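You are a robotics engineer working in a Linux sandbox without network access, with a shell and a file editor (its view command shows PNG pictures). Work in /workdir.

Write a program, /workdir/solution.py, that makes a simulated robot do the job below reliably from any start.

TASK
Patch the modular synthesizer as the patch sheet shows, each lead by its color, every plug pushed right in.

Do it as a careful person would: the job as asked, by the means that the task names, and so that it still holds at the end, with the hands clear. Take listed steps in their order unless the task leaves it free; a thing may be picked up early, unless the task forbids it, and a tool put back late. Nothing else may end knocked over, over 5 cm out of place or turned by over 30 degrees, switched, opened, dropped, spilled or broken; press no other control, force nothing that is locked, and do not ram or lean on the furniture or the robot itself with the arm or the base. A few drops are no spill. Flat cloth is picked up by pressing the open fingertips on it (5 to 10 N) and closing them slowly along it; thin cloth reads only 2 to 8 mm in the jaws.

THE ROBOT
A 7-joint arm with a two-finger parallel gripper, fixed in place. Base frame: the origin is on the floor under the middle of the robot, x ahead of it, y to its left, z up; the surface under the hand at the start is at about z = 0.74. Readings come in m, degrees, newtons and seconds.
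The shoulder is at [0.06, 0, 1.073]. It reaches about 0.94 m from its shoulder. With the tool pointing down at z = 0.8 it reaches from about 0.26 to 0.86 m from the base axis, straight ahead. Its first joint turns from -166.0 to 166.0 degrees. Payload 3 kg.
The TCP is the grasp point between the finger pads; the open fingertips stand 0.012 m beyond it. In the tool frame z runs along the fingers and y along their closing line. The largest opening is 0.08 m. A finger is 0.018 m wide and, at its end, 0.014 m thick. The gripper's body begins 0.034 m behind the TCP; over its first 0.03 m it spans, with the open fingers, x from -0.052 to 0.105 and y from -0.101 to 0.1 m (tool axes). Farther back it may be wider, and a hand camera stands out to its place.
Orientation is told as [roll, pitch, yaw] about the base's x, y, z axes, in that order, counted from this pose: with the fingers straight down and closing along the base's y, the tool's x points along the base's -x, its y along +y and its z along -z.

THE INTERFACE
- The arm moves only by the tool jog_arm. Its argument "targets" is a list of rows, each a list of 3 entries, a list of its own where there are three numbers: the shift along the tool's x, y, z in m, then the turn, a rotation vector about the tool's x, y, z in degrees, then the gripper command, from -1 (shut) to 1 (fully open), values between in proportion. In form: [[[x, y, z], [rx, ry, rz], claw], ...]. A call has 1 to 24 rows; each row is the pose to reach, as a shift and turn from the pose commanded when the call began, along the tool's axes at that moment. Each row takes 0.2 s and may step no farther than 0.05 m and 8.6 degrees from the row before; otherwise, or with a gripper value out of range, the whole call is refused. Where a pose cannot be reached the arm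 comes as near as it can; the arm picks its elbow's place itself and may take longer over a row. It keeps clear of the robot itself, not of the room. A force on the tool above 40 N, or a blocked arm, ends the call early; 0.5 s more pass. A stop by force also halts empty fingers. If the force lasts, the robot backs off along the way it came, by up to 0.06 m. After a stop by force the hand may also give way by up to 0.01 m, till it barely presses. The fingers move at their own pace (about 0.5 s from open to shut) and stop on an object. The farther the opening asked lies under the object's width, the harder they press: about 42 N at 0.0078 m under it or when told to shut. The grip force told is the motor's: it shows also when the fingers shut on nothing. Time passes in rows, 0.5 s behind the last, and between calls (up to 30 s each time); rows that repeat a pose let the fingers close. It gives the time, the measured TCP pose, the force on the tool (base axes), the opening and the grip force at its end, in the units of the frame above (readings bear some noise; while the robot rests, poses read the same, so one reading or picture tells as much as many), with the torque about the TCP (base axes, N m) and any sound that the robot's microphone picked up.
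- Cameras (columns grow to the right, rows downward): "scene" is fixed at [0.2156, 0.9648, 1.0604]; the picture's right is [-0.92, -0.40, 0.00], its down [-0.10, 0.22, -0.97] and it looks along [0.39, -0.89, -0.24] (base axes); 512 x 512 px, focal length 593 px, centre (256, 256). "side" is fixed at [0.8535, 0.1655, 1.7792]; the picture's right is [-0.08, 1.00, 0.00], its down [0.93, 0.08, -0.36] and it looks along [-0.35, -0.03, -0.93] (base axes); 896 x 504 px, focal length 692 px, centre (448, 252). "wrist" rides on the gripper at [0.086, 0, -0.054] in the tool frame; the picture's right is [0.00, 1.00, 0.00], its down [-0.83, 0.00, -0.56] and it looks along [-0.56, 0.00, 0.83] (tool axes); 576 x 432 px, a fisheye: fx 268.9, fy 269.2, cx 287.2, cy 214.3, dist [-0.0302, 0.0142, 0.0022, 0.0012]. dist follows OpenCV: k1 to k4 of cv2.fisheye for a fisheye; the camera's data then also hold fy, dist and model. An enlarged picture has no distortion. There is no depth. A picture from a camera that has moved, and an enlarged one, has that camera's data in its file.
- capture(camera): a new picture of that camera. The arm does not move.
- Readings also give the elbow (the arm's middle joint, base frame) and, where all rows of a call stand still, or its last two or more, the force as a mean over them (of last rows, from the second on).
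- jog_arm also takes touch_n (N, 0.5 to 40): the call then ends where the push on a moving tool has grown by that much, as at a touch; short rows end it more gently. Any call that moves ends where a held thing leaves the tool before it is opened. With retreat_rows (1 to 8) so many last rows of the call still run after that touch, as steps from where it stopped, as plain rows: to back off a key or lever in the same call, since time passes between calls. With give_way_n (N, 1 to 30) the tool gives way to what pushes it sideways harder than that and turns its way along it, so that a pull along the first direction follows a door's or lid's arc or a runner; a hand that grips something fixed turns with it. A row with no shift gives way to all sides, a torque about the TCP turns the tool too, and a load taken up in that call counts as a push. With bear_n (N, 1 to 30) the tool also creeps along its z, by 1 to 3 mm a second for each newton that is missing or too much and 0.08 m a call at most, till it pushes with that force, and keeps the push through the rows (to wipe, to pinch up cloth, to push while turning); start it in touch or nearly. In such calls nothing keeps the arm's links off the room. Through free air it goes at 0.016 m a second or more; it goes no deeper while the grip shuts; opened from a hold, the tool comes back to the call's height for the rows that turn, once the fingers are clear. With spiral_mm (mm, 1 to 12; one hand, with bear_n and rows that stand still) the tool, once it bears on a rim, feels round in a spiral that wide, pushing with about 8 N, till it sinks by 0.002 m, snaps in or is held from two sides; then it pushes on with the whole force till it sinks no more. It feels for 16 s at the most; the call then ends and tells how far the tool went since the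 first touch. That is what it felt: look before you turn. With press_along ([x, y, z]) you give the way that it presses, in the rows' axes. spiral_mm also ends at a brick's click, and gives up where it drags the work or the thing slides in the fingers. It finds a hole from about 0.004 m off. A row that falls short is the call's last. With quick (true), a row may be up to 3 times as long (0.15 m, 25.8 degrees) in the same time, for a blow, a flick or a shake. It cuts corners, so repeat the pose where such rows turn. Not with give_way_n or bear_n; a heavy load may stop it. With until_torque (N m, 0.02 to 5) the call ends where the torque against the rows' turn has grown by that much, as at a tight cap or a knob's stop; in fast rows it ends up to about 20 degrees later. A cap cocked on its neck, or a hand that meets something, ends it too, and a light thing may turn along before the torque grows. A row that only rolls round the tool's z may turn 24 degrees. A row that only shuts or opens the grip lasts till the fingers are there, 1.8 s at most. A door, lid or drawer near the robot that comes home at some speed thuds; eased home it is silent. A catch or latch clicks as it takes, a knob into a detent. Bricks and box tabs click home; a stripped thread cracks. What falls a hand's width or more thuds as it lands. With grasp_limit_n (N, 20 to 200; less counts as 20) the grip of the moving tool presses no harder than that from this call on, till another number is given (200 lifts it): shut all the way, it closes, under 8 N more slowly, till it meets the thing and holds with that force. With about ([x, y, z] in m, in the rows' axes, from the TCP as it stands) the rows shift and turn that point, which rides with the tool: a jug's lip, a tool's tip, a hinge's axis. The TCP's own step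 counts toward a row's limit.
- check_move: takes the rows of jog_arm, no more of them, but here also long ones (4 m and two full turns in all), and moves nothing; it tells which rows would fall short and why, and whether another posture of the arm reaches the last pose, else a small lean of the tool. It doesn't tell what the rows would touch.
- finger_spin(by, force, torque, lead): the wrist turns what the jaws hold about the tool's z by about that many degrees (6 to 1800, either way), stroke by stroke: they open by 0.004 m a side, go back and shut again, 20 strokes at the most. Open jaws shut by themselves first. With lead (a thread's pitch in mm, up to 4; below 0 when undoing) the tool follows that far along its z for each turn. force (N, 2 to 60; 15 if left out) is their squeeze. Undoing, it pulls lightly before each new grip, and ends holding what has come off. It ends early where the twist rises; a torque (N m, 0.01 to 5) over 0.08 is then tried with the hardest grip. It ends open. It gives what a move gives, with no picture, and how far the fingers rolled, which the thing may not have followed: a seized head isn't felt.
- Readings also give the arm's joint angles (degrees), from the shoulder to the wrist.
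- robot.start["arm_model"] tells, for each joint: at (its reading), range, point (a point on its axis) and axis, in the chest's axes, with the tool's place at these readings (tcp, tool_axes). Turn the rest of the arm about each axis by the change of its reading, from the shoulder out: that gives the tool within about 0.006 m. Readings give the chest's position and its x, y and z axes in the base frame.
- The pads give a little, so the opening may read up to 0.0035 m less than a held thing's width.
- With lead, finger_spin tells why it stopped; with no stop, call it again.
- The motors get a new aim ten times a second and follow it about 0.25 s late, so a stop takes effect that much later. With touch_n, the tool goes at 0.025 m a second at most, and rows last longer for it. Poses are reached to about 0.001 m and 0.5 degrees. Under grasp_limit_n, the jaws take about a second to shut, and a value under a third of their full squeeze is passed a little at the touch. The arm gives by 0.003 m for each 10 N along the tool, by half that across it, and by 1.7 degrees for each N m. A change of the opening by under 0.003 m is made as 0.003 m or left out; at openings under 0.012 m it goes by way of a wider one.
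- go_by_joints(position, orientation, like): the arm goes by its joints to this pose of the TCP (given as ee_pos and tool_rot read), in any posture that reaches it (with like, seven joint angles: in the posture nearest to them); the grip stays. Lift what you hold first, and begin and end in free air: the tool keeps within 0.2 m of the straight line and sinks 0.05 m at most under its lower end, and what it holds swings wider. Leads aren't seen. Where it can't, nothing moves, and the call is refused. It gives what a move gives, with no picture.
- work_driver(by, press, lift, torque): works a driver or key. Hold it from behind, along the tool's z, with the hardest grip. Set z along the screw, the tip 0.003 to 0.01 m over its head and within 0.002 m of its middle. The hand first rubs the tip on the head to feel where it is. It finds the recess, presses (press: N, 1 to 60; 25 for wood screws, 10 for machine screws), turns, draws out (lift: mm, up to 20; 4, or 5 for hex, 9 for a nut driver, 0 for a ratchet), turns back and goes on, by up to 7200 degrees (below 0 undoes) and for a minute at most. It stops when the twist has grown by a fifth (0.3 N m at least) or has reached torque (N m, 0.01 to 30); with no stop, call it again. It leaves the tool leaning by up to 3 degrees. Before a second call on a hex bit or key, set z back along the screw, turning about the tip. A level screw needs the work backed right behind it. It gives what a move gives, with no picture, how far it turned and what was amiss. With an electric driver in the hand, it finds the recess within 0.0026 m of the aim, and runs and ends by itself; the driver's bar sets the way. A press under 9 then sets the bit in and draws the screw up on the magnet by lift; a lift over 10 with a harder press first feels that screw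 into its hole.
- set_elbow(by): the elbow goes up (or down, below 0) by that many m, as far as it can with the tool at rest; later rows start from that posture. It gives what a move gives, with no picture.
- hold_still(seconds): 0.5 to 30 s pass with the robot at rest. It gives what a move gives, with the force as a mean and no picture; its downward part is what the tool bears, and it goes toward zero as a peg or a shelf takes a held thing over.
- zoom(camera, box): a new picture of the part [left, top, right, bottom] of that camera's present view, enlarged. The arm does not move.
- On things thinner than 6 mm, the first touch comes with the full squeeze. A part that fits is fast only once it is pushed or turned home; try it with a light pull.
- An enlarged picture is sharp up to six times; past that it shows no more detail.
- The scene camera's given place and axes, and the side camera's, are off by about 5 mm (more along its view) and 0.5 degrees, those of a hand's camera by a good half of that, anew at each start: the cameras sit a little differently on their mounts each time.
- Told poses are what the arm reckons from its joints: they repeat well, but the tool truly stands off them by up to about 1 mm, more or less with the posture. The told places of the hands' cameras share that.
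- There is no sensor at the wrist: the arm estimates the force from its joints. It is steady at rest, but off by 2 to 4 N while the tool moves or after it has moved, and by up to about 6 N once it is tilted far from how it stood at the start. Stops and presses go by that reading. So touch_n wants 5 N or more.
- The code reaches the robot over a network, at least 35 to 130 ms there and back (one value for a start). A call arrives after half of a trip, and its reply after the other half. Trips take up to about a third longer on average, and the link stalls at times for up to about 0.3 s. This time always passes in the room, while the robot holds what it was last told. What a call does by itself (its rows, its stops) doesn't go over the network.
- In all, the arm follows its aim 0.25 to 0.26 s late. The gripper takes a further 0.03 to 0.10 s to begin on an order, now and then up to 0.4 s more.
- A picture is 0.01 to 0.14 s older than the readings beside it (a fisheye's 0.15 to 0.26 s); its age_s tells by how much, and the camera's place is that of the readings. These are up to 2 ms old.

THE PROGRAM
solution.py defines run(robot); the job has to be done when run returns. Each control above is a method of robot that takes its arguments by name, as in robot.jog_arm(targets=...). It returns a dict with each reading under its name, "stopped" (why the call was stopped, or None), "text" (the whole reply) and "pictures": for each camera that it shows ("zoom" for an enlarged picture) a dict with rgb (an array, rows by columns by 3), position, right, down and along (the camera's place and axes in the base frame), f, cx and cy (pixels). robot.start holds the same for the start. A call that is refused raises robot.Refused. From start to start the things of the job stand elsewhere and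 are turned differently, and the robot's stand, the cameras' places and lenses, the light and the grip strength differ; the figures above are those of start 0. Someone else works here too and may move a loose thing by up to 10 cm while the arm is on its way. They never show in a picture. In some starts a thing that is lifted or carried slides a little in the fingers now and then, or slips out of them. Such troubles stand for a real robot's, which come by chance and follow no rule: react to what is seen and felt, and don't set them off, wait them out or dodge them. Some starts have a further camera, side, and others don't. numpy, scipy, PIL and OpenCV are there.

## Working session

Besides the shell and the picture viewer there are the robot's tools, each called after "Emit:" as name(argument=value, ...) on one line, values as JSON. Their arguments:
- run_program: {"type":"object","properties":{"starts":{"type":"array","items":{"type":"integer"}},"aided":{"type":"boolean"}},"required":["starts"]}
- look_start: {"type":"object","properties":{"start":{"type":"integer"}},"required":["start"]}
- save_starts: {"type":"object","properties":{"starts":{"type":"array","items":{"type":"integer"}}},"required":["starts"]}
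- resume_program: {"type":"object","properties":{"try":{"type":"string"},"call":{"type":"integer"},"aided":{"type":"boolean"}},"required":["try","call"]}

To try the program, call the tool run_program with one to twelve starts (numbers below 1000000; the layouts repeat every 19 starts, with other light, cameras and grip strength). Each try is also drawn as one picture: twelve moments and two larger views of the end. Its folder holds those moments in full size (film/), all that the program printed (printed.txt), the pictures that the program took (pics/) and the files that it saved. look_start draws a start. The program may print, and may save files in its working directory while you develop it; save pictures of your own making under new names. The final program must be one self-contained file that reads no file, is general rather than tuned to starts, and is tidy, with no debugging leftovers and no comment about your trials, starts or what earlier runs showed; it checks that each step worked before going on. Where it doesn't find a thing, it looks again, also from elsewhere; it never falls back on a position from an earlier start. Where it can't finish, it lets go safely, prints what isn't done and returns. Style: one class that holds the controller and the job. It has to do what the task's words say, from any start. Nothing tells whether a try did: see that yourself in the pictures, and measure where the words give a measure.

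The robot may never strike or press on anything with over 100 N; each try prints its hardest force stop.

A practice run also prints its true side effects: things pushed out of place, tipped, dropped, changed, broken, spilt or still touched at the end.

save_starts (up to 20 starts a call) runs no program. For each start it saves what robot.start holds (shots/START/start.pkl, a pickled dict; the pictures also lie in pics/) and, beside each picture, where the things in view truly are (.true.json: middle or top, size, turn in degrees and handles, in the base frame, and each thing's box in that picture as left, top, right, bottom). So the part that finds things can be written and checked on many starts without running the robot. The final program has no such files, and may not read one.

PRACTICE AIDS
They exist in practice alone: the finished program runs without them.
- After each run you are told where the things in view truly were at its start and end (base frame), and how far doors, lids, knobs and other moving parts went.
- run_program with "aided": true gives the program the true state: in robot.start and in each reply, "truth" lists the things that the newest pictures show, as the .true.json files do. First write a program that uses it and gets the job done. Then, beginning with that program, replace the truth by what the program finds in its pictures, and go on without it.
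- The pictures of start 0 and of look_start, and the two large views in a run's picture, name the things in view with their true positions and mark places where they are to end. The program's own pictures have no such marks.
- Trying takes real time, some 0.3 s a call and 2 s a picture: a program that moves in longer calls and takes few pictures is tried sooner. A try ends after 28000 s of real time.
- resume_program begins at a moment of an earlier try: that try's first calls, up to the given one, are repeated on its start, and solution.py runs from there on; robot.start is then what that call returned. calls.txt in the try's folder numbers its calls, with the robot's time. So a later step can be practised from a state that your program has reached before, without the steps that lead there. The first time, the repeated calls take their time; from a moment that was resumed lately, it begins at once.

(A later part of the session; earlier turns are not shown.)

```bash
cd /workdir; cat src/p2_cam.py src/p3_synth.py
```

```text
    # ------------------------------------------------------------------ pictures

    def camera_frame(self, picture, errors=None):
        """The wrist camera's place and axes for a picture, corrected for the errors of its mount and the joints."""
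        errors = self.errors if errors is None else errors
        axes = np.array([picture["right"], picture["down"], picture["along"]]).T
        place, axes = picture["position"] + axes @ errors[:3], axes @ Rotation.from_rotvec(errors[3:6]).as_matrix()
        return self.corrected(place, axes, errors[6:] @ picture["screws"])

    def project(self, picture, points, errors=None):
        place, axes = self.camera_frame(picture, errors)
        x, y, z = np.moveaxis((points - place) @ axes, -1, 0)
        if picture.get("model") == "fisheye":
            radius = np.maximum(np.hypot(x, y), 1e-9)
            angle = np.minimum(np.arctan2(radius, z), 1.6)
            scale = angle * np.polyval([*picture["dist"][::-1], 1], angle ** 2) / radius
        else:
            scale = 1 / np.maximum(z, 1e-3)
        return np.stack([picture["cx"] + picture["f"] * x * scale,
                         picture["cy"] + picture.get("fy", picture["f"]) * y * scale], -1)

    def in_view(self, picture, points, border=0):
        """Which points lie inside a picture and short of the gripper's body."""
        place, axes = self.camera_frame(picture)
        ray = self.unit((points - place) @ axes)
        pixels = self.project(picture, points)
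        size = np.array(picture["rgb"].shape[1::-1])
        return (((pixels >= border) & (pixels < size - 1 - border)).all(-1)
                & (ray[..., 2] > 0.5) & (ray[..., 1] < 0.55 * ray[..., 2]))

    def rectify(self, picture, points):
        """The colours that a picture shows at a grid of points."""
        pixels = self.project(picture, points).astype(np.float32)
        return cv2.remap(picture["rgb"], pixels[..., 0], pixels[..., 1], cv2.INTER_LINEAR,
                         borderMode=cv2.BORDER_REPLICATE)

    @staticmethod
    def brightness(rgb):
        return cv2.cvtColor(rgb, cv2.COLOR_RGB2GRAY).astype(np.float32)

    def tint(self, rgb, colour, least=0.22):
        """How strongly each pixel has a lead's colour, and which pixels clearly have it."""
        balanced = cv2.GaussianBlur((rgb / self.white).astype(np.float32), (0, 0), 0.8)
        red, green, blue = np.moveaxis(balanced, -1, 0)
        chroma = (red - (green + blue) / 2 + 0.866j * (green - blue)) * np.exp(-1j * np.radians(self.HUES[colour]))
        clear = (np.abs(np.angle(chroma)) < 0.22) & (chroma.real > least * balanced.max(-1) + 4)
        return chroma.real.astype(np.float32), clear

    def colour_mask(self, rgb, colour, blur=4, least=0.22):
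        """The pixels of that colour, cut off where it has faded to half, without the glow round them."""
        strength, clear = self.tint(rgb, colour, least)
        clear &= strength > 0.22 * ndimage.maximum_filter(strength * clear, 30 * blur + 1)
        nearby = ndimage.maximum_filter(strength * clear, 2 * blur + 1)
        mask = ndimage.binary_dilation(clear) & (strength > 0.5 * nearby)
        return mask | ndimage.binary_erosion(clear, iterations=blur)

    def settle(self):
        self.state = self.robot.hold_still(seconds=0.6)

    def capture(self):
        return dict(self.robot.capture(camera="wrist")["pictures"]["wrist"], screws=self.screws(self.joints))

    def zoom(self, points):
        """An enlarged wrist picture of those points."""
        position, axes = self.pose
        told = self.robot.start
        start = Rotation.from_euler("xyz", told["tool_rot"], degrees=True).as_matrix() @ self.TOOL_DOWN
        pixels = self.project(self.lens, (points - position) @ axes @ start.T + told["ee_pos"])
        size = np.array(self.lens["rgb"].shape[1::-1])
        half = np.clip(np.ptp(pixels, axis=0).max() / 2, 48, 200)
        middle = np.clip((pixels.min(0) + pixels.max(0)) / 2, half, size - half)
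        box = np.r_[middle - half, middle + half].round().astype(int)
        picture = self.robot.zoom(camera="wrist", box=box.tolist())["pictures"]["zoom"]
        return dict(picture, screws=self.screws(self.joints))

    def look_at(self, target, distance, heading, pitch):
        """Aims the wrist camera at a point, as nearly from that side as the arm can."""
        for turn, lean, farther in ((0, 0, 0), (0, -0.25, 0), (0, 0.25, 0), (0.4, 0, 0), (-0.4, 0, 0),
                                    (0, -0.25, 0.08), (0, 0.25, 0.08), (0, -0.5, 0.08), (0, 0.5, 0.08)):
            axes = self.attitude(heading + turn, pitch + lean)
            camera = np.array([0.086, 0, -0.054]) + (distance + farther) * np.array([-0.56, 0, 0.83])
            pose = (target - axes @ camera, axes)
            course, room = self.plan([pose]) if self.hand_clearance(*pose, loops=True) > 0.04 else (None, 0)
            if room > 0.08:
                with contextlib.suppress(self.Trouble):
                    self.travel(pose, course[0])
                    return self.settle()
        raise self.Trouble("no place to look from")

    # ------------------------------------------------------------------ the synthesizer

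    def stripes(self, u, v):
        """The panel's pattern of light and dark modules, and where it holds."""
        light = ((np.abs(u) < 0.064) & (np.abs(v) < 0.19) & (np.round(v / self.MODULE_WIDTH) % 2 == 0)
                 & (np.hypot(u - 0.037, v % (self.MODULE_WIDTH / 2) - 0.019) > 0.011))
        return light.astype(np.float32), (np.abs(u) < 0.07) & (np.abs(v) < 0.204)

    def guess_case(self, picture):
        """The panel frame that best fits the pattern of modules in a wide picture."""
        cell = 0.007
        x, y = np.meshgrid(np.arange(-0.6, 1.2, cell), np.arange(-1.1, 1.1, cell), indexing="ij")
        points = np.stack([x, y, np.full_like(x, self.TABLE_Z + self.CASE_HEIGHT)], -1)
        seen = self.in_view(picture, points)
        shade = np.log(self.brightness(self.rectify(picture, points)) + 8)
        shade = cv2.GaussianBlur(np.where(seen, shade - np.median(shade[seen]), 0).astype(np.float32), (0, 0), 0.7)
        dx, dy = np.mgrid[-31:32, -31:32] * cell
        bearing, radius = np.arctan2(y, x), np.hypot(x, y)
        best = (-1, None)
        for heading in np.radians(np.arange(-180, 180, 5)):
            c, s = np.cos(heading), np.sin(heading)
            light, inside = self.stripes(dx * c + dy * s, dy * c - dx * s)
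            pattern = np.where(inside, light - light[inside].mean(), 0).astype(np.float32)
            window, count = inside.astype(np.float32), inside.sum()
            spread = cv2.filter2D(shade * shade, -1, window) - cv2.filter2D(shade, -1, window) ** 2 / count
            score = cv2.filter2D(shade, -1, pattern / np.linalg.norm(pattern)) / np.sqrt(spread + 0.05 * count)
            score *= (np.cos(bearing - heading) > 0.1) & (radius > 0.3) & (radius < 1.0)
            at = np.unravel_index(score.argmax(), score.shape)
            if score[at] > best[0]:
                best = (score[at], np.r_[points[at], heading])
        return best

    def sight_jacks(self, picture, reach, among=None):
        """The free jacks that a picture shows near their expected places, with their (u, v) in it."""
        cell, half = 0.0003, 24
        radius = np.hypot(*np.mgrid[-half:half + 1, -half:half + 1]) * cell
        span = half + int(reach / cell)
        du, dv = np.mgrid[-span:span + 1, -span:span + 1] * cell
        found = {}
        for name in among or [name for name in self.JACKS if name not in self.seated]:
            u, v = self.JACKS[name]
            if not self.in_view(picture, self.from_panel(u, v), 20):
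                continue
            ground = 135 if round(v / self.MODULE_WIDTH) % 2 == 0 else 30
            pattern = np.select([radius < 0.0024, radius < 0.0053], [25, 85], ground).astype(np.float32)
            patch = self.brightness(self.rectify(picture, self.from_panel(u + du, v + dv)))
            score = cv2.matchTemplate(patch, cv2.GaussianBlur(pattern, (0, 0), 1.5), cv2.TM_CCOEFF_NORMED)
            i, j = np.unravel_index(score.argmax(), score.shape)
            if score[i, j] > 0.72 and 0 < min(i, j) and max(i, j) < len(score) - 1:
                peaks = [(a - c) / (2 * (a - 2 * b + c)) for a, b, c in (score[i - 1:i + 2, j], score[i, j - 1:j + 2])]
                found[name] = (u, v) + (np.array([i, j]) + peaks + half - span) * cell
        return found

    def fit_panel(self, views):
        """Fits the panel frame, and the robot's errors until they are known, to sighted jacks; tells how many agree."""
        views = [(picture, np.array([self.JACKS[name] for name in found]),
                  self.project(picture, self.from_panel(*np.transpose(list(found.values())))))
                 for picture, found in views if found]
        if sum(len(spots) for _, spots, _ in views) < 3:
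            return 0
        first = np.r_[self.case, self.errors * self.calibrated]
        spread = np.array([0.05, 0.05, 0.0, 0.2] + [0.004] * 6 + [0.0007] * 7)
        free = 4 if self.calibrated else len(spread)

        def unpack(change):
            return np.split(first + np.r_[change, np.zeros(len(spread) - free)] * spread, [4])

        def misses(change):
            case, errors = unpack(change)
            gaps = []
            for picture, spots, pixels in views:
                jacks = self.from_panel(*spots.T, case=case)
                size = np.linalg.norm(jacks - picture["position"], axis=1, keepdims=True) / picture["f"]
                gaps.append((self.project(picture, jacks, errors) - pixels) * size)
            return np.concatenate(gaps)

        change = np.zeros(free)
        for scale in (30, 10, 2):
            change = least_squares(lambda c: np.r_[misses(c).ravel() / 0.0003, c], change,
                                   loss="cauchy", f_scale=scale).x
        agree = int((np.linalg.norm(misses(change), axis=1) < 0.002).sum())
        if agree >= 3:
            self.case, self.errors = unpack(change)
        return agree

    def confirm_case(self, picture):
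        """Refines the panel frame on the jacks in a picture; tells whether enough of them agree."""
        before = self.case
        for reach in (0.016, 0.004):
            agree = self.fit_panel([(picture, self.sight_jacks(picture, reach))])
        free = [spot for name, spot in self.JACKS.items() if name not in self.seated]
        if agree < max(3, 0.4 * self.in_view(picture, self.from_panel(*np.transpose(free)), 20).sum()):
            self.case = before
            return False
        return True

    def find_case(self):
        """Finds the synthesizer, looking round the table until its jacks confirm it."""
        bearing = np.arctan2(*self.pose[0][1::-1])
        for turn in (None, 0.0, -0.6, 0.6, -1.2, 1.2):
            if turn is not None:
                self.case = None
                self.look_at(0.62 * self.level(bearing + turn) + self.TABLE_Z * self.UP, 0.55, bearing + turn, 0)
            picture = self.capture()
            score, guess = self.guess_case(picture)
            if score < 0.35:
                continue
            self.case = guess
            self.look_at(self.from_panel(0, 0), 0.33, guess[3], 0.1)
            picture = self.capture()
            self.case = self.guess_case(picture)[1]
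            if self.confirm_case(picture):
                return
        raise self.Trouble("the synthesizer was not found")

    def check_case(self):
        """Makes sure that the synthesizer stands where it did, or finds it again."""
        self.set_opening(0.08)
        self.look_at(self.from_panel(0, 0), 0.3, self.case[3], 0.15)
        picture = self.capture()
        errors = [np.linalg.norm(spot - self.JACKS[name]) for name, spot in self.sight_jacks(picture, 0.004).items()]
        if sum(error < 0.0015 for error in errors) < max(2, 0.6 * len(errors)) and not self.confirm_case(picture):
            self.find_case()

    def calibrate(self):
        """Measures the robot's errors and the panel frame from several sides."""
        self.calibrated = False
        close, wide = [], []
        for v, distance, turn, pitch in ((0.0, 0.30, 0.0, 0.3), (0.08, 0.22, 0.7, 0.2),
                                         (-0.08, 0.22, -0.7, 0.2), (0.0, 0.3, 0.0, -0.25)):
            self.look_at(self.from_panel(-0.03, v), distance, self.case[3] + turn, pitch)
            wide.append(self.capture())
            close += [self.zoom(self.from_panel(-0.02, side + np.array([-0.1, 0.1]))) for side in (-0.09, 0.09)]
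        for reach in (0.013, 0.006):
            views = [(picture, self.sight_jacks(picture, reach)) for picture in close]
            agree = self.fit_panel(views)
        if agree < max(24, 0.85 * sum(len(found) for _, found in views)) or sum(bool(found) for _, found in views) < 7:
            raise self.Trouble("the camera could not be calibrated on the jacks")
        self.calibrated = True
        self.study_table(wide)

    def study_table(self, pictures):
        """Takes the white balance from the table top and finds its front edge."""
        cell = 0.002
        u, v = np.meshgrid(np.arange(-0.55, -0.085, cell), np.arange(-0.4, 0.4, cell), indexing="ij")
        points = self.from_panel(u, v, -self.CASE_HEIGHT)
        tops = [self.rectify(picture, points) for picture in pictures]
        self.white = np.median(np.array(tops)[:, (u > -0.15) & (np.abs(v) < 0.2)], axis=(0, 1))
        self.white /= self.white.mean()
        steps = []
        for picture, top in zip(pictures, tops):
            step = np.abs(ndimage.gaussian_filter(np.log(self.brightness(top) + 8), (1, 3), order=(1, 0)))
            steps.append(np.where(self.in_view(picture, points, 3), np.minimum(step, 0.02), np.nan))
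        steps = np.sort(steps, axis=0)
        step = np.where(np.isnan(steps[1]), 0, steps[0])    # only lines at table height agree between views
        slopes, offsets = np.arange(-0.7, 0.7, 0.01), np.arange(-0.45, -0.14, cell)
        rows = (offsets[:, None, None] + slopes[:, None] * v[0, ::4] - u[0, 0]) / cell
        columns = np.broadcast_to(np.arange(0, v.shape[1], 4), rows.shape)
        score = ndimage.map_coordinates(step, [rows, columns], order=1).mean(-1)
        i, j = np.unravel_index(score.argmax(), score.shape)
        normal = self.unit(np.array([-1, slopes[j], 0])) @ self.panel_axes()
        self.edge = (normal, normal @ self.from_panel(offsets[i], 0))

    def from_edge(self, points):
        """How far points lie inside the table's front edge."""
        return self.edge[1] - points @ self.edge[0]

    # ------------------------------------------------------------------ the patch sheet

    def sheet_frame(self, u, v, h, turn):
        back, left = self.level(self.case[3] + turn), self.level(self.case[3] + turn + np.pi / 2)
        up = back * np.sin(self.SHEET_LEAN) + self.UP * np.cos(self.SHEET_LEAN)
        return self.from_panel(u, v, h), np.array([up, left, np.cross(up, left)])

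    def sheet_view(self, picture, frame, grid):
        """The colours at a grid of panel places (u, v) in the diagram."""
        return self.rectify(picture, frame[0] + self.DIAGRAM_SCALE * np.stack(grid, -1) @ frame[1][:2])

    def find_sheet(self, picture):
        """The frame of the diagram: the one in which it shows the panel's two dark modules."""
        def pattern(u, v):
            dark = (np.abs(u) < 0.064) & (np.abs(np.abs(v) - self.MODULE_WIDTH) < self.MODULE_WIDTH / 2)
            dots = np.min([np.hypot(u - a, v - b) for a, b in self.JACKS.values()], axis=0) < 0.006
            return cv2.GaussianBlur(np.where(dots, 0.5, 1 - dark).astype(np.float32), (0, 0), 0.7)

        def match(place, grid, model):
            seen = self.brightness(self.sheet_view(picture, self.sheet_frame(*place), grid))
            return cv2.matchTemplate(seen, model, cv2.TM_CCOEFF_NORMED)

        cell, tries = 0.004, []
        model, wide = pattern(*np.mgrid[-19:20, -40:41] * cell), np.mgrid[-25:26, -105:106] * cell
        for u in np.arange(0.15, 0.45, 0.03):
            for turn in np.arange(-0.6, 0.61, 0.15):
                _, score, _, (j, i) = cv2.minMaxLoc(match((u, 0, self.DIAGRAM_HEIGHT, turn), wide, model))
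                origin, axes = self.sheet_frame(u, 0, self.DIAGRAM_HEIGHT, turn)
                middle = origin + self.DIAGRAM_SCALE * cell * np.array([i - 6, j - 65]) @ axes[:2]
                tries.append((score, *self.to_panel(middle), turn))
        grid = np.mgrid[-38:36, -92:93] * cell / 2
        model, simplex = pattern(*grid), np.r_[np.zeros((1, 4)), np.diag([0.01, 0.005, 0.005, 0.08])]
        fits = [minimize(lambda place: -float(match(place, grid, model)[0, 0]), first, method="Nelder-Mead",
                         options={"initial_simplex": first + simplex, "xatol": 3e-4})
                for _, *first in sorted(tries)[-3:]]
        best = min(fits, key=lambda fit: fit.fun)
        return self.sheet_frame(*best.x) if best.fun < -0.7 else None

    def read_diagram(self, picture, frame):
        """For each colour, the jacks that carry a dot of it."""
        du, dv = np.mgrid[-14:15, -14:15] * 0.001
        patch = {}
        for name, (u, v) in self.JACKS.items():
            seen = self.sheet_view(picture, frame, (u + du, v + dv))
            for colour in self.HUES:
                if ndimage.distance_transform_edt(self.tint(seen, colour)[1])[7:-7, 7:-7].max() > 4.2:
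                    patch.setdefault(colour, []).append(name)
        return patch

    def read_sheet(self):
        """The patch as {colour: two jacks}, once two looks at the sheet agree on it."""
        readings = []
        for v, distance, pitch in ((0.03, 0.52, -0.45), (None, 0.42, -0.4), (-0.15, 0.55, -0.4),
                                   (0.2, 0.55, -0.4), (None, 0.5, -0.2), (None, 0.6, -0.3)):
            known = v is None and self.sheet is not None
            middle = self.sheet[0] if known else self.from_panel(0.26, v or 0, self.DIAGRAM_HEIGHT)
            try:
                self.look_at(middle - 0.04 * self.UP, distance, self.case[3], pitch)
            except self.Trouble:
                continue
            picture = self.zoom(middle + np.outer((-1, 1), self.panel_axes()[1]) * (0.24 if known else 0.36))
            frame = self.find_sheet(picture)
            if frame is None:
                continue
            self.sheet = frame
            patch = self.read_diagram(picture, frame)
            if patch and all(len(jacks) == 2 for jacks in patch.values()):
                if patch in readings:
                    return patch
                readings.append(patch)
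        raise self.Trouble("the patch sheet could not be read")
```

```bash
cd /workdir; cat src/p4_plug.py
```

```text
    # ------------------------------------------------------------------ seeing plugs

    def outline(self, front, axis, eye):
        """Points on the outline of a plug's coloured body as it is seen from the eye."""
        sight = eye - front
        toward = self.unit(sight - (sight @ axis) * axis)
        side = np.cross(axis, toward)
        along, radius = self.PROFILE.T[..., None]
        lean = radius / (sight @ toward)
        middle = front + along * axis + radius * lean * toward
        angle = np.radians([20, 35, 50, 62, 118, 130, 145, 160])[:, None]
        rim = front + 0.005 * (np.cos(angle) * side + np.sin(angle) * toward * np.sign(sight @ axis))
        return np.r_[middle + radius * side, middle - radius * side, rim]

    def outside(self, picture, colour, points):
        """How far points are seen outside the patches of a colour, and the size of a pixel there."""
        if colour not in picture:
            mask = self.colour_mask(picture["rgb"], colour)
            depth = ndimage.distance_transform_edt(~mask) - ndimage.distance_transform_edt(mask)
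            picture[colour] = cv2.GaussianBlur((depth - 0.5 * np.sign(depth)).astype(np.float32), (0, 0), 1)
        size = (points - picture["position"]) @ picture["along"] / picture["f"]
        pixels = np.moveaxis(self.project(picture, points), -1, 0)[::-1]
        return ndimage.map_coordinates(picture[colour], pixels, order=1, mode="nearest") * size, size

    def fit_plug(self, pictures, colour, guess, spread, side=None):
        """Fits a plug's pose to its outlines; also tells the share of the outline that agrees.

        spread is how far the guess may be off: along the axis, sideways, in the third direction,
        and in angle toward these two.
        """
        front, axis = guess
        side = self.unit(np.cross(self.UP, axis) if side is None else side - (side @ axis) * axis)
        frame = np.array([axis, side, np.cross(axis, side)])
        eyes = [self.camera_frame(picture)[0] for picture in pictures]

        def pose(change):
            change = change[:5] * spread
            turned = self.unit(axis + change[3:] @ frame[1:])
            return front + change[:3] @ frame + self.HOLD * (axis - turned), turned

        def misses(change):
            gaps = [self.outside(picture, colour, self.outline(*pose(change), eye))
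                    for picture, eye in zip(pictures, eyes)]
            return np.concatenate([gap - 0.5 * change[5] * size for gap, size in gaps])

        def costs(change, scale):
            gaps = misses(change)
            return np.r_[np.sign(gaps) * np.sqrt(np.log1p((gaps / scale) ** 2)) / 0.7, change]

        grain = 0.00005 + 0.7 * max(self.outside(picture, colour, front[None])[1][0] for picture in pictures)
        change = np.zeros(6)
        for scale in (0.002, 0.0007, 1.5 * grain):
            change = least_squares(costs, change, args=(scale,), method="lm", diff_step=1e-4, max_nfev=200).x
        return pose(change), float(np.mean(np.abs(misses(change)) < min(0.0002 + 2 * grain, 0.0008)))

    def top_view(self, picture, middle, half, cell=0.001):
        """A grid of points at the height of lying plugs, their colours, and which of them are in view."""
        x, y = np.mgrid[-half:half:cell, -half:half:cell]
        points = np.stack([middle[0] + x, middle[1] + y, np.full_like(x, self.TABLE_Z + self.BARREL)], -1)
        return points, self.rectify(picture, points), self.in_view(picture, points, 2)

    def at_height(self, picture, points, z):
        """Where the lines of sight to points pass that height."""
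        eye = self.camera_frame(picture)[0]
        return eye + (points - eye) * (eye[2] - z) / (eye[2] - points[..., 2:])

    @staticmethod
    def long_axis(points):
        """The middle of a cloud of points and the direction in which it is longest."""
        return points.mean(0), np.linalg.svd(points - points.mean(0), full_matrices=False)[2][0]

    def seated_plugs(self, colour):
        """Points along the seated plugs of a colour."""
        return [self.from_panel(*self.JACKS[jack], h) for jack, held in self.seated.items() if held == colour
                for h in (0.005, 0.015, 0.025)]

    def plug_spots(self, picture, colour, middle):
        """The middles of the thick patches of a colour that may be loose plugs."""
        points, rgb, seen = self.top_view(picture, middle, 0.3)
        depth = ndimage.distance_transform_edt(self.colour_mask(rgb, colour, 2) & seen)
        labels, _ = ndimage.label(depth > 3.7)
        spots = []
        for label, window in enumerate(ndimage.find_objects(labels), 1):
            inside = labels[window] == label
            core = points[window][inside]
            if not (15 < len(core) < 1500 and 4.5 < depth[window][inside].max() < 14):
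                continue
            centre = core.mean(0)
            u, v, _ = self.to_panel(centre)
            if self.from_edge(centre) > -0.03 and u < 0.22 and abs(v) < 0.65 and not any(
                    np.linalg.norm(self.at_height(picture, centre, plug[2]) - plug) < 0.009
                    for plug in self.seated_plugs(colour)):
                spots.append(centre)
        return spots

    def zoom_plug(self, centre):
        return self.zoom(centre + 0.04 * np.r_[np.eye(3), -np.eye(3)])

    def fit_either_way(self, pictures, colour, centre, axis):
        fits = [self.fit_plug(pictures, colour, (centre - 0.013 * way, way), (0.005, 0.005, 0.005, 0.4, 0.4))
                for way in (axis, -axis)]
        return max(fits, key=lambda fit: fit[1])

    def measure_plug(self, picture, colour, centre):
        """The plug that a thick patch shows, however it lies, found by looking from two more sides."""
        aim = self.at_height(picture, centre, self.TABLE_Z + 0.025)
        pictures = [picture]
        for turn in (0.7, -0.7):
            self.look_at(aim, 0.24, self.case[3] + turn, 0.05)
            pictures.append(self.zoom(aim + 0.05 * np.r_[np.eye(3), -np.eye(3)]))
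        x, y, z = np.mgrid[-0.021:0.021:0.0015, -0.021:0.021:0.0015, 0.002:0.1:0.0015]
        points = self.at_height(picture, centre, self.TABLE_Z + z[..., None]) + np.stack([x, y, 0 * z], -1)
        gaps = np.sort([self.outside(view, colour, points)[0] for view in pictures], axis=0)
        loose = np.min([np.linalg.norm(points - p, axis=-1) for p in self.seated_plugs(colour)] or [1], 0) > 0.012
        fits = [(None, 0.0)]
        for gap in gaps[-1], gaps[-2]:      # one of the views may be hidden
            labels, count = ndimage.label((gap < -0.0037) & loose)
            for label in range(1, count + 1):
                core = points[labels == label]
                views = [view for view in pictures if self.outside(view, colour, core)[0].mean() < -0.002]
                if len(core) > 20 and len(views) > 1 and np.hypot(x, y)[labels == label].min() < 0.005:
                    fits.append(self.fit_either_way(views, colour, *self.long_axis(core)))
            plug, share = max(fits, key=lambda fit: fit[1])
            if share > 0.7:
                return plug
        return None

    def crowded(self, picture, plug):
        """Whether other plugs or cables take up the room for the fingers beside a plug."""
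        front, axis = plug
        along, across = np.mgrid[-11:12, -27:28] * 0.001
        side = self.unit(np.cross(self.UP, axis))
        rgb = self.rectify(picture, front + (self.HOLD + along)[..., None] * axis + across[..., None] * side)
        taken = np.any([self.colour_mask(rgb, colour, 2) for colour in self.HUES], axis=0)
        return max(taken[across > 0.0095].mean(), taken[across < -0.0095].mean())

    def find_plugs(self, colour, count):
        """One or more loose plugs of a colour, and how crowded each is."""
        views = [(self.from_panel(u, v, -self.CASE_HEIGHT), pitch) for u, v, pitch in (
            (-0.12, 0, 0.2), (-0.05, -0.33, 0.3), (-0.05, 0.33, 0.3), (-0.08, -0.12, -0.1), (-0.08, 0.12, -0.1),
            (0.05, -0.45, 0.3), (0.05, 0.45, 0.3), (0.07, 0, 0.55))]
        if colour in self.last_seen:
            views.insert(0, (self.last_seen[colour] + 0.02 * self.panel_axes()[0], 0.25))
        for place, pitch in views:
            plugs, crowding = [], []
            try:
                self.look_at(place, 0.32, self.case[3], pitch)
                wide = self.capture()
                spots = sorted(self.plug_spots(wide, colour, place), key=lambda spot: np.linalg.norm(spot - place))
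                if spots and colour not in self.last_seen:
                    self.last_seen[colour] = spots[0]
                for spot, picture in [(spot, self.zoom_plug(spot)) for spot in spots[:count + 1]]:
                    plug = len(plugs) < count and self.measure_plug(picture, colour, spot)
                    if plug and all(np.linalg.norm(self.middle(plug) - self.middle(p)) > 0.01 for p in plugs):
                        plugs.append(plug)
                        crowding.append(self.crowded(picture, plug))
            except self.Trouble:
                pass
            if plugs:
                self.last_seen[colour] = np.mean([self.middle(plug) for plug in plugs], axis=0)
                self.overview = wide
                return plugs, crowding
        raise self.Trouble("no loose plug was found")

    def trace_lead(self, colour):
        """A grid of points round a lead in the overview, and which of them each colour covers."""
        points, rgb, seen = self.top_view(self.overview, self.last_seen[colour], 0.25)
        seen &= self.case_distance(points) > 0
        seen &= self.case_distance(self.at_height(self.overview, points, self.case[2])) > 0
        masks = {}
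        for each in self.HUES:
            labels, _ = ndimage.label(self.colour_mask(rgb, each, 2, 0.13) & seen, np.ones((3, 3)))
            masks[each] = (labels > 0) & (np.bincount(labels.ravel())[labels] > 60)
        return points, masks

    def caught_at(self, colour):
        """The points at which a lead goes under the case, and how much of it is there; None if it lies clear."""
        points, masks = self.trace_lead(colour)
        on_table = masks[colour] & (self.from_edge(points) > 0.008)
        outlines, _ = cv2.findContours(on_table.astype(np.uint8), cv2.RETR_LIST, cv2.CHAIN_APPROX_NONE)
        hidden = self.LEAD - sum(cv2.arcLength(cv2.approxPolyDP(line, 2, True), True) for line in outlines) / 2000
        points = points[on_table]
        tops = self.at_height(self.overview, points, self.case[2])
        touching = np.minimum(self.case_distance(points), self.case_distance(tops)) < 0.004
        if touching.any() and (hidden > 0.028 or self.snags[colour]):
            return points[touching], hidden
        return None

    def cable_piece(self, colour):
        """A bit of a lead's cable with room beside it, posed like a plug; or None.

        It lies near the table's edge if the lead hangs over that, and else near a plug.
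        """
        points, masks = self.trace_lead(colour)
        inside = self.from_edge(points)
        if (masks[colour] & (inside < -0.002)).sum() > 10:
            off = 3 * inside
        else:
            from_plug = ndimage.distance_transform_edt(ndimage.distance_transform_edt(masks[colour]) < 4) / 1000
            off = np.where(from_plug > 0.03, 0.7 * np.abs(from_plug - 0.06), 1)
        taken = ndimage.uniform_filter(np.any(list(masks.values()), axis=0).astype(float), 45)
        usable = masks[colour] & (off < 1) & (self.case_distance(points) > 0.03) & (inside > 0.012)
        if not usable.any():
            return None
        best = points[usable][np.argmin((taken + off)[usable])]
        middle, axis = self.long_axis(points[masks[colour] & (np.linalg.norm(points - best, axis=-1) < 0.01)])
        axis = axis if axis @ self.panel_axes()[0] > 0 else -axis
        return self.lying(middle, np.arctan2(axis[1], axis[0]))

    def cable_in_air(self, colour, jack):
        """Bits of the cable between a loose plug and a seated one, posed like plugs, from the loose end on."""
        place, seated = self.last_seen[colour], self.from_panel(*self.JACKS[jack], self.TAIL)
        x, y, z = np.mgrid[-0.21:0.21:0.002, -0.21:0.21:0.002, 0.002:0.13:0.002].reshape(3, -1)
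        points = np.c_[place[0] + x, place[1] + y, self.TABLE_Z + z]
        for turn, pitch in ((0.7, 0.3), (0.0, -0.1), (-0.7, 0.3)):
            self.look_at((place + seated) / 2, 0.27, self.case[3] + turn, pitch)
            picture = self.capture()
            points = points[self.in_view(picture, points)]
            points = points[self.outside(picture, colour, points)[0] < 0]
        reach = np.linalg.norm(points - place, axis=1)
        usable = (self.clearance(points) > 0.008) & (reach > 0.04) & (np.linalg.norm(points - seated, axis=1) > 0.08)
        pieces = []
        for point in points[usable][np.argsort(reach[usable])]:
            near = points[np.linalg.norm(points - point, axis=1) < 0.012]
            if len(near) > 12 and all(np.linalg.norm(self.middle(piece) - point) > 0.015 for piece in pieces):
                middle, axis = self.long_axis(near)
                axis = axis if axis @ (middle - place) > 0 else -axis
                pieces.append((middle - self.HOLD * axis, axis))
        return sorted(pieces, key=lambda piece: abs(piece[1][2]) > 0.7)

    def stands_in(self, picture, colour, jack):
        """How far a plug of that colour stands proud of a jack, or None if none is seen in it."""
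        spot = self.from_panel(*self.JACKS[jack])
        side = np.cross(self.UP, spot - picture["position"])
        (front, _), share = self.fit_plug([picture], colour, (spot, self.UP), (0.004, 0.001, 0.0003, 0.01, 0.005), side)
        return front[2] - spot[2] if share > 0.5 else None
```

```bash
cd /workdir; cat src/p5_hand.py
```

```text
    # ------------------------------------------------------------------ taking and laying plugs

    def middle(self, plug):
        return plug[0] + self.HOLD * plug[1]

    def tail(self, plug):
        return plug[0] + self.TAIL * plug[1]

    def lying(self, middle, heading, tilt=0.0):
        """A plug on the table with its tail toward the heading; a tilted one stands on its pin."""
        axis = self.level(heading) * np.cos(tilt) + self.UP * np.sin(tilt)
        height = max(self.BARREL, (self.PIN + self.HOLD) * np.sin(tilt) + 0.002)
        return np.r_[middle[:2], self.TABLE_Z + height] - self.HOLD * axis, axis

    def grasp_pose(self, plug, lean, roll=0.0, flip=False):
        """The tool pose that takes a plug as low on the pads as a table under it would allow."""
        heading = np.arctan2(plug[1][1], plug[1][0])
        turn = (Rotation.from_rotvec(np.arcsin(plug[1][2]) * self.level(heading - np.pi / 2))
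                * Rotation.from_rotvec(roll * self.level(heading))).as_matrix()
        heading += np.pi * flip
        height = 0.012 * np.cos(lean) + 0.009 * abs(np.sin(lean)) + 0.018 * min(abs(roll), 0.14) - 0.0048
        offset = height * self.UP + 0.003 * np.sin(lean) * self.level(heading)
        return self.middle(plug) + turn @ offset, turn @ self.attitude(heading, lean)

    def grasps(self, plug):
        """Tool poses that take a plug, the surest first; the last ones close along a wall of the case."""
        for roll, lean, flip in itertools.product((0, 0.14, -0.14, 0.4, -0.4), (0, 0.35, -0.3, 0.7, 1.1), (0, 1)):
            yield self.grasp_pose(plug, lean, roll, flip)
        for out, quarter, pitch in itertools.product((0.0, 0.005), range(4), (0, 0.35, -0.3, 0.7)):
            heading = self.case[3] + quarter * np.pi / 2
            axes = self.attitude(heading, pitch)
            position = self.middle(plug) - 0.004 * axes[:, 2] + out * np.sign(pitch) * self.level(heading)
            position[2] = max(position[2], self.TABLE_Z + 0.0135 + 0.003 * abs(pitch))
            if abs(plug[1] @ axes[:, 1]) < 0.75:
                yield position, axes

    def release_pose(self, plug, grasp, spot):
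        """The tool pose that lays a plug on a spot, as flat as the grasp allows."""
        x, _, z = plug[1] @ grasp[1]
        lean = np.arctan2(z * np.sign(x), abs(x))
        allowed = np.clip(lean, -0.31, 0.79)
        return self.above(self.grasp_pose(spot, allowed, flip=x > 0), 0.028 * np.sin(abs(lean - allowed)))

    def above(self, pose, height):
        return pose[0] + height * self.UP, pose[1]

    def is_free(self, poses, margin=0.003):
        return min(self.hand_clearance(*pose) for pose in poses) > margin

    def in_steps(self, poses, step=0.11, turn=0.6):
        """The poses with others between them, near enough for nearly straight moves by joints."""
        return poses[:1] + [part for pair in zip(poses, poses[1:]) for part in self.between(*pair, step, turn)]

    def look_again(self, colour, plug, spread):
        """The plug's pose as the camera sees it now, or None if it is not near there."""
        picture = self.zoom(plug[0] + np.outer((-0.022, 0.048), plug[1]))
        seen, share = self.fit_plug([picture], colour, plug, spread)
        if share < 0.6 or np.linalg.norm(self.middle(seen) - self.middle(plug)) > 0.012:
            return None
        if abs(self.middle(seen)[2] - self.TABLE_Z - self.BARREL) < 0.002 and abs(seen[1][2]) < 0.07:
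            return self.lying(self.middle(seen), np.arctan2(seen[1][1], seen[1][0]))
        return seen

    def aim(self, colour, plug, grasp, spread):
        """The plug as it is seen now and the grasp moved along with it; None if it is not seen."""
        seen = self.look_again(colour, plug, spread)
        if not seen or seen[1] @ plug[1] < np.cos(0.4):
            return None
        turn = np.arctan2(np.cross(plug[1], seen[1])[2], plug[1][:2] @ seen[1][:2])
        turn = Rotation.from_rotvec(turn * self.UP).as_matrix()
        return seen, (self.middle(seen) + turn @ (grasp[0] - self.middle(plug)), turn @ grasp[1])

    def reach_down(self, plug, grasp, anywhere):
        """Lowers the open fingers round a plug, feeling for a free place; tells whether that is its barrel.

        With anywhere, its pin or the cable behind it will do as well.
        """
        places = [(0.0, self.GAP), (0.0, 0.017)]
        if anywhere and abs(plug[1][2]) < 0.2:
            places += [(-0.028, 0.012), (0.03, 0.014)]
        for along, opening in places:
            goal = (grasp[0] + along * plug[1] * (1, 1, 0), grasp[1])
            if along and not self.is_free([goal]):
                continue
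            self.opening = opening + 0.025 * abs(plug[1] @ grasp[1][:, 1])
            self.jog(*self.above(goal, 0.025), rest=2)
            self.jog(*goal, step=0.003, rest=2, touch_n=8)
            if np.linalg.norm(self.pose[0] - goal[0]) < 0.005:
                return not along
            self.jog(self.pose[0] + 0.018 * self.UP)
        raise self.Trouble("something was under the fingers")

    def take(self, colour, plug, grasp, joints, anywhere=False):
        """Goes over a plug, looks at it again and grips it; returns the plug as it lay.

        Without a colour it takes a bit of cable, and does not look.
        """
        self.set_opening(0.05)
        self.travel(self.above(grasp, self.OVER), joints)
        self.settle()
        aimed = colour and self.aim(colour, plug, grasp, (0.004, 0.004, 0.0003, 0.15, 0.01))
        if colour and not aimed and self.case_distance(self.middle(plug)) > 0.06:
            raise self.Trouble("the plug was no longer where it had been")
        plug, grasp = aimed or (plug, grasp)
        by_barrel = self.reach_down(plug, grasp, anywhere) and colour
        if by_barrel:
            plug, grasp = self.aim(colour, plug, grasp, (0.004, 0.002, 0.0003, 0.1, 0.01)) or (plug, grasp)
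            if np.linalg.norm(self.pose[0] - grasp[0]) > 0.002:
                self.jog(*grasp, step=0.003, rest=2, touch_n=8)
        self.set_opening(0.0)
        self.trail = [(self.pose, self.joints)]
        if not (0.008 if by_barrel else 0.001) < self.state["opening"] < 0.018:
            raise self.Trouble("the fingers did not get it")
        return plug

    def lay_down(self, pose):
        """Lowers the held plug to a pose, or till it touches, and lets go."""
        self.jog(*self.above(pose, 0.018))
        self.jog(*self.above(pose, 0.001), step=0.003, touch_n=7)
        self.set_opening(self.GAP)
        self.trail = []
        self.jog(self.pose[0] + self.OVER * self.UP)

    def route(self, start, end):
        """The points of a way over the table that leads round the front corners of the case."""
        gaps = self.case_distance(np.linspace(start, end, 20))
        if gaps[0] < 0 or gaps.min() > min(0.05, gaps[0] - 0.002, gaps[-1] - 0.002):
            return [start, end]
        v = max(self.to_panel(np.array([start, end]))[:, 1], key=abs)
        return [start, np.r_[self.from_panel(-0.13, np.sign(v) * 0.26)[:2], start[2]], end]

    def parking_spots(self, colour, near, *avoid, gap=0.125):
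        """Free places for a plug, about that gap or more from the case, the nearest first."""
        points, rgb, seen = self.top_view(self.overview, self.from_panel(-0.1, 0), 0.6, 0.002)
        taken = np.any([self.colour_mask(rgb, each, 1) for each in self.HUES if each != colour], axis=0)
        room = ndimage.distance_transform_edt(~(taken & seen & (self.case_distance(points) > 0.005))) * 0.002
        points, room = points[::3, ::3].reshape(-1, 3), room[::3, ::3].ravel()
        costs = (np.linalg.norm(points - near, axis=1) + 5 * np.maximum(0, 0.04 - room)
                 + 6 * np.maximum(0, 0.055 - self.from_edge(points))
                 + 5 * np.maximum(0, gap - self.case_distance(points))
                 + sum(5 * np.maximum(0, 0.06 - np.linalg.norm(points - place, axis=1)) for place in avoid)
                 + sum(4 * np.maximum(0, np.linalg.norm(points - p, axis=1) - 0.24) for p in self.seated_plugs(colour))
                 + 2 * np.maximum(0, self.to_panel(points)[:, 0] + 0.06)
                 + 3 * np.maximum(0, np.hypot(*points.T[:2]) - 0.68))
        spots = []
        for point in points[np.argsort(costs)[:1500]]:
            if len(spots) < 5 and self.from_edge(point) > 0.035 and all(
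                    np.linalg.norm(point - spot) > 0.04 for spot in spots):
                spots.append(point)
        return spots

    def plan_shift(self, plug, spot, pull=None, high=False):
        """A grasp and a way that take a plug to a spot, or None.

        With a pull, the plug first makes that shift. A high way lifts the cable off the table, and comes
        down tail first.
        """
        for grasp in self.grasps(plug):
            end = self.release_pose(plug, grasp, spot)
            if not self.is_free([grasp, end]):
                continue
            if high:
                ahead = (end[0] - 0.09 * self.unit(spot[1] * (1, 1, 0)), end[1])
                poses = self.in_steps([self.above(grasp, 0.04), self.above(grasp, 0.14), self.above(ahead, 0.17),
                                       self.above(end, 0.03)])
            else:
                start = [self.above(grasp, 0.04)] if pull is None else self.in_steps(
                    [self.above(grasp, 0.012), (grasp[0] + pull, grasp[1])], 0.04)
                way = self.route(start[-1][0], np.r_[end[0][:2], max(grasp[0][2], end[0][2]) + 0.04])
                poses = start + self.in_steps([(point, grasp[1]) for point in way[:-1]] + [(way[-1], end[1])])[1:]
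            if self.is_free(poses):
                course, room = self.plan([self.above(grasp, self.OVER), grasp, *poses, end])
                if room > (0.1 if pull is None else 0.2):
                    return grasp, course[0], poses, course[2:-1], end
        return None

    def shift(self, colour, plug, spots, pull=None, high=False, by_cable=False):
        """Carries a plug to the first of the spots to which there is a way; tells whether there was one."""
        way = next(filter(None, (self.plan_shift(plug, spot, pull, high) for spot in spots)), None)
        if way:
            grasp, joints, poses, course, end = way
            self.take(None if by_cable else colour, plug, grasp, joints, anywhere=not by_cable)
            self.jog(self.pose[0] + (poses[0][0][2] - self.pose[0][2]) * self.UP)
            self.carry(poses[1:], course[1:], most=12 if pull is not None else 6.5 * by_cable)
            self.lay_down(end)
            self.last_seen[colour] = (self.middle(plug) + 2 * end[0]) / 3
        return bool(way)

    def ready(self, spots, tilt=0.0):
        """Plugs on those spots with their tails toward the back, as they are best taken for pushing in."""
        return [self.lying(spot, self.case[3], tilt) for spot in spots]

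    def move_case(self, side, inward, backward=0.0):
        """Lifts a front corner of the case by its cheek and pushes it toward the other end and the back."""
        back, left, _ = self.panel_axes()
        shift = backward * back - side * inward * left
        give = 0.007 * self.unit(shift)
        swing = -side * backward / (2 * self.CHEEK) * self.UP
        grasp = (self.from_panel(-0.09, side * self.CHEEK, -0.016), self.attitude(self.case[3]))
        course, _ = self.plan([self.above(grasp, 0.08), grasp, (grasp[0] + shift, grasp[1])])
        if not course:
            raise self.Trouble("the corner of the case was out of reach")
        self.set_opening(self.GAP)
        self.travel(self.above(grasp, 0.08), course[0])
        self.jog(*grasp, step=0.005, rest=2, touch_n=8)
        self.jog(grasp[0] + 0.02 * back, step=0.001, rest=2, touch_n=5)
        self.set_opening(0.0)
        if not 0.011 < self.state["opening"] < 0.017:
            raise self.Trouble("the fingers did not get the cheek of the case")
        position, axes = self.pose
        steps = [(0, 0.008), (0, 0.016), (0, 0.02), *zip(np.linspace(0, 1, 8)[1:], np.linspace(0.02, 0.023, 7)),
                 (1, 0.023), (1, 0.014), (0.93, 0.008)]
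        self.follow([(position + share * (shift + give) + up * self.UP,
                      Rotation.from_rotvec(share * swing).as_matrix() @ axes) for share, up in steps])
        if self.state["wrist_force"][2] < -6:
            self.jog(self.pose[0] - 0.01 * self.UP, step=0.002, touch_n=7)
        self.set_opening(self.GAP)
        self.jog(self.pose[0] - 0.01 * back)
        self.jog(self.pose[0] + 0.1 * self.UP)

    def way_home(self):
        """The move of a corner that takes the case back toward its own place; None if it stands there."""
        if self.case_home is None:
            return None
        moves = []
        for side in (1, -1):
            corner = (-self.CASE_HALF[0], side * self.CHEEK, 0)
            u, v, _ = self.to_panel(self.from_panel(*corner, case=self.case_home)) - corner
            moves.append((side, *np.clip([-side * v, u], 0, 0.06)))
        move = max(moves, key=lambda move: np.hypot(*move[1:]))
        return move if np.hypot(*move[1:]) > 0.018 else None

    def put_case_back(self):
        """Takes the case back to where it stood before a lead was got out from under it."""
        for _ in range(5):
            self.check_case()
            if not self.way_home():
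                break
            self.move_case(*self.way_home())
        self.case_home = None
```

```bash
cd /workdir; cat src/p6_insert.py
```

```text
    # ------------------------------------------------------------------ pushing plugs in

    def first_way(self, grasp, lean, jack, side, out):
        """The way for a lead's first plug: it lifts the lead and lands the other plug before the case."""
        height = self.TABLE_Z + self.HANG
        v = np.clip(self.JACKS[jack][1] + 0.03 * side, -0.14, 0.14)
        over = np.r_[self.from_panel(-np.clip(self.from_edge(self.from_panel(0, v)) - 0.08, 0.125, out), v)[:2], height]
        droop = 0.09 * self.panel_axes()[0]     # the free plug hangs this far behind the held one
        points = np.array(self.route(np.r_[grasp[0][:2], height] + droop, over)) - droop
        axes = self.attitude(self.case[3], lean)
        return [self.above(grasp, 0.04), (points[0], grasp[1])] + [(point, axes) for point in points[1:]]

    def second_way(self, grasp, axes, jack, first):
        """The way for a lead's second plug: up and back, so that the loop comes to lie behind the jacks."""
        u, v = self.JACKS[jack]
        between = (v + self.JACKS[first][1]) / 2
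        back = max(b for b in (0.0, 0.03, 0.06) if b == 0 or self.is_free(
            [(self.from_panel(b, between, 0.11), axes)], 0.05))
        return [self.above(grasp, 0.04), self.above(grasp, 0.1), (self.from_panel(u, between, 0.18), axes),
                (self.from_panel(u + back, between, 0.13), axes)]

    def plan_insertion(self, plug, jack, first=None, side=0):
        """A grasp and a way that take a plug to a jack, or None; first is the jack with the other plug."""
        best = (0.06, None)
        for out, turn, lean in itertools.product((0.16,) if first else (0.16, 0.125), (0.0, 0.2, -0.2, 0.45, -0.45),
                                                 (0.66, 0.78, 0.56)):
            grasp = self.grasp_pose(plug, lean)
            tip = (plug[0] - self.PIN * plug[1] - grasp[0]) @ grasp[1]
            axes = self.attitude(self.case[3] + turn, lean - np.pi / 2)
            home = (self.from_panel(*self.JACKS[jack], -self.PIN) - axes @ tip, axes)
            if best[0] > 0.12 or not self.is_free([grasp, home]):
                continue
            way = self.second_way(grasp, axes, jack, first) if first else self.first_way(grasp, lean, jack, side, out)
            poses = self.in_steps(way + [self.above(home, self.PIN + 0.035)])
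            course, room = self.plan([home, *poses[::-1], grasp, self.above(grasp, self.OVER)])
            if room - 0.1 * abs(turn) > best[0] and self.is_free(poses):
                best = (room - 0.1 * abs(turn), (grasp, course[-1], poses, course[-3:0:-1]))
        return best[1]

    def sight_hole(self, jack):
        """Where a jack is as seen from just above it; only errors across the line of sight show."""
        hole = self.from_panel(*self.JACKS[jack])
        picture = self.zoom(hole + np.outer((-0.055, 0.055), self.panel_axes()[1]))
        seen = self.sight_jacks(picture, 0.006) or self.sight_jacks(picture, 0.012)
        if not seen:
            return None
        error = np.r_[np.median([seen[name] - self.JACKS[name] for name in seen], axis=0), 0] @ self.panel_axes()
        sight = self.unit(hole - picture["position"])
        return hole + error - (error @ sight) * sight

    def sight_tip(self, colour, front, axis):
        """The held plug's tip in the tool frame; None if the plug has turned in the fingers."""
        position, axes = self.pose
        held = (position + axes @ front, axes @ axis)
        picture = self.zoom(held[0] + np.outer((-0.022, 0.046), held[1]))
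        turned, share = self.fit_plug([picture], colour, held, (0.003, 0.001, 0.001, 0.005, 0.15), axes[:, 1])
        if share > 0.4 and turned[1] @ held[1] < np.cos(0.3):
            return None
        seen, share = self.fit_plug([picture], colour, held, (0.003, 0.001, 0.0001, 0.005, 0.002), axes[:, 1])
        seen = seen if share > 0.3 else held
        return (seen[0] - self.PIN * seen[1] - position) @ axes

    def move_tip(self, tip, point, axes, **options):
        """Moves a point of the tool frame to a place; returns the height at which it ends."""
        self.jog(point - self.pose[1] @ tip, axes, **options)
        return (self.pose[0] + self.pose[1] @ tip)[2]

    def feel_for(self, hole, tip):
        """Feels for a hole with the pin's tip; tells whether the pin has sunk into it."""
        axes = self.pose[1]
        for u, v in ((0, 0), (1.8, 0), (-1.8, 0), (3.6, 0), (-3.6, 0), (0.9, 1.5), (-0.9, -1.5), (-0.9, 1.5),
                     (0.9, -1.5), (5.4, 0), (-5.4, 0)):
            aim = hole + (v * axes[:, 1] - u * self.unit(axes[:, 0] * (1, 1, 0))) / 1000
            self.move_tip(tip, aim + 0.004 * self.UP, axes, step=0.015, rest=2)
            self.move_tip(tip, aim + 0.003 * self.UP, axes, rest=2)
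            if self.move_tip(tip, aim - 0.007 * self.UP, axes, step=0.001, rest=2, touch_n=7) < hole[2] - 0.0025:
                return True
            self.jog(self.pose[0] + 0.006 * self.UP)
        return False

    def push(self, floor):
        """Pushes down, harder by steps but not below that height; tells whether a plug snapped in.

        A sideways load jams the pin, so the hand gives way to it and at last wiggles the plug.
        """
        unloaded = np.array(self.state["wrist_force"])
        for depth in [self.pose[0][2] - floor + 0.003] + [0.002] * 8:
            aside = 0.00015 * (self.state["wrist_force"] - unloaded) * (1, 1, 0)
            whole = self.jog(self.pose[0] + aside - depth * self.UP, step=0.001, rest=2)
            if "snap" in self.state["text"] or not whole or self.pose[0][2] < floor:
                break
            if self.state["wrist_force"][2] > 31:
                position, axes = self.pose
                radii = np.r_[np.linspace(0.001, 0.003, 20), 0, 0]
                self.follow([(position + radius * self.level(0.9 * k), axes) for k, radius in enumerate(radii)])
                break
        snapped = "snap" in self.state["text"]
        self.jog(self.pose[0] + 0.00022 * max(0, self.state["wrist_force"][2] - 3) * self.UP, rest=2)
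        return snapped

    def put_aside(self, colour, plug, grasp, jack):
        """Takes the held plug from over the panel, back along its way at first, to a free spot before the case."""
        self.jog(self.pose[0] + 0.05 * self.UP, step=0.005)
        v = self.JACKS[jack][1]
        second = colour in self.seated.values()
        near = self.from_panel(-0.15, v - (0 if second else 0.12 * np.sign(v)), -self.CASE_HEIGHT)
        others = [] if second else [self.from_panel(-0.14, v, -self.CASE_HEIGHT)]
        spots = self.ready(self.parking_spots(colour, near, *others, gap=0.07), self.LEANING * second)
        for _ in range(3):
            self.glide(*self.trail.pop())
            for spot in spots:
                end = self.release_pose(plug, grasp, spot)
                poses = self.in_steps([self.pose, self.above(end, 0.14), self.above(end, 0.04)])[1:]
                course, _ = self.plan([*poses, end], from_here=True)
                if course and self.is_free([*poses, end]):
                    self.carry(poses, course)
                    self.last_seen[colour] = end[0]
                    return self.lay_down(end)
        return None

    def insert(self, colour, plug, jack, way):
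        """Takes a lying plug and pushes it into a jack."""
        grasp, joints, poses, course = way
        rising = sum(np.allclose(pose[0][:2], grasp[0][:2]) for pose in poses)
        plug = self.take(colour, plug, grasp, joints)
        if self.state["opening"] > 0.0125:
            raise self.Trouble("the fingers got more than the plug")
        grasp = position, axes = self.pose
        front, axis = (plug[0] - position) @ axes * (1, 0, 1), self.unit(plug[1] @ axes * (1, 0, 1))
        self.jog(position + 0.04 * self.UP)
        self.carry(poses[1:rising], course[1:rising], most=6.5)
        self.carry(poses[rising:], course[rising:])
        self.settle()
        hole, tip = self.sight_hole(jack), self.sight_tip(colour, front, axis)
        if hole is None or tip is None or not self.feel_for(hole, tip):
            self.put_aside(colour, plug, grasp, jack)
            raise self.Trouble("the plug did not find its jack")
        if self.push((hole - self.pose[1] @ tip)[2] - self.PIN - 0.002):
            self.firm.add(jack)
        self.set_opening(self.GAP)
        self.seated[jack], self.trail = colour, []
        self.last_seen[colour] = self.from_panel(-0.15, self.JACKS[jack][1], -self.CASE_HEIGHT)
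        position, axes = self.pose
        self.jog(position - 0.04 * axes[:, 2], step=0.01)
        self.jog(position - 0.045 * axes[:, 2] + 0.08 * self.UP)
        if jack not in self.firm:
            self.make_sure(jack)

    def press_home(self, jack):
        """Shuts the fingertips on a standing plug's boot and presses on the shoulder of its barrel."""
        for turn, pitch in itertools.product((0, 0.4, -0.4), (-0.15, 0.15, -0.45)):
            axes = self.attitude(self.case[3] + turn, pitch)
            grasp = (self.from_panel(*self.JACKS[jack], 0.036) - 0.012 * axes[:, 2], axes)
            start = (grasp[0] + 0.07 * self.UP - 0.03 * self.level(self.case[3] + turn), axes)
            course, room = self.plan([start, grasp])
            if room > 0.1 and self.hand_clearance(*grasp) > 0.002:
                self.set_opening(self.GAP)
                self.travel(start, course[0])
                self.jog(*grasp, step=0.005, rest=2, touch_n=10)
                self.set_opening(0.0)
                if 0.002 < self.state["opening"] < 0.013:
                    self.push(grasp[0][2] - 0.011)
                    self.firm.add(jack)
                self.set_opening(self.GAP)
                self.jog(*start, step=0.015)
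                return

    def make_sure(self, jack):
        """Looks at the plug in a jack, and presses it home as long as it stands proud."""
        colour, spot = self.seated[jack], self.from_panel(*self.JACKS[jack])
        for turn in (0.3, -0.3, 0.0, 0.7, -0.7, 0.0):
            self.look_at(spot + 0.015 * self.UP, 0.22, self.case[3] + turn, -0.4)
            picture = self.zoom(spot + np.outer((-0.02, 0.05), self.UP))
            proud = self.stands_in(picture, colour, jack)
            if proud is None and jack in self.sight_jacks(picture, 0.003, among=[jack]):
                del self.seated[jack]
                self.firm.discard(jack)
                raise self.Trouble(f"its plug was not in {jack}")
            if proud is not None and proud < 0.0022 and jack in self.firm:
                self.sure.add(jack)
                return
            if proud is not None:
                self.press_home(jack)
        raise self.Trouble(f"its plug was not seen to be right in {jack}")
```

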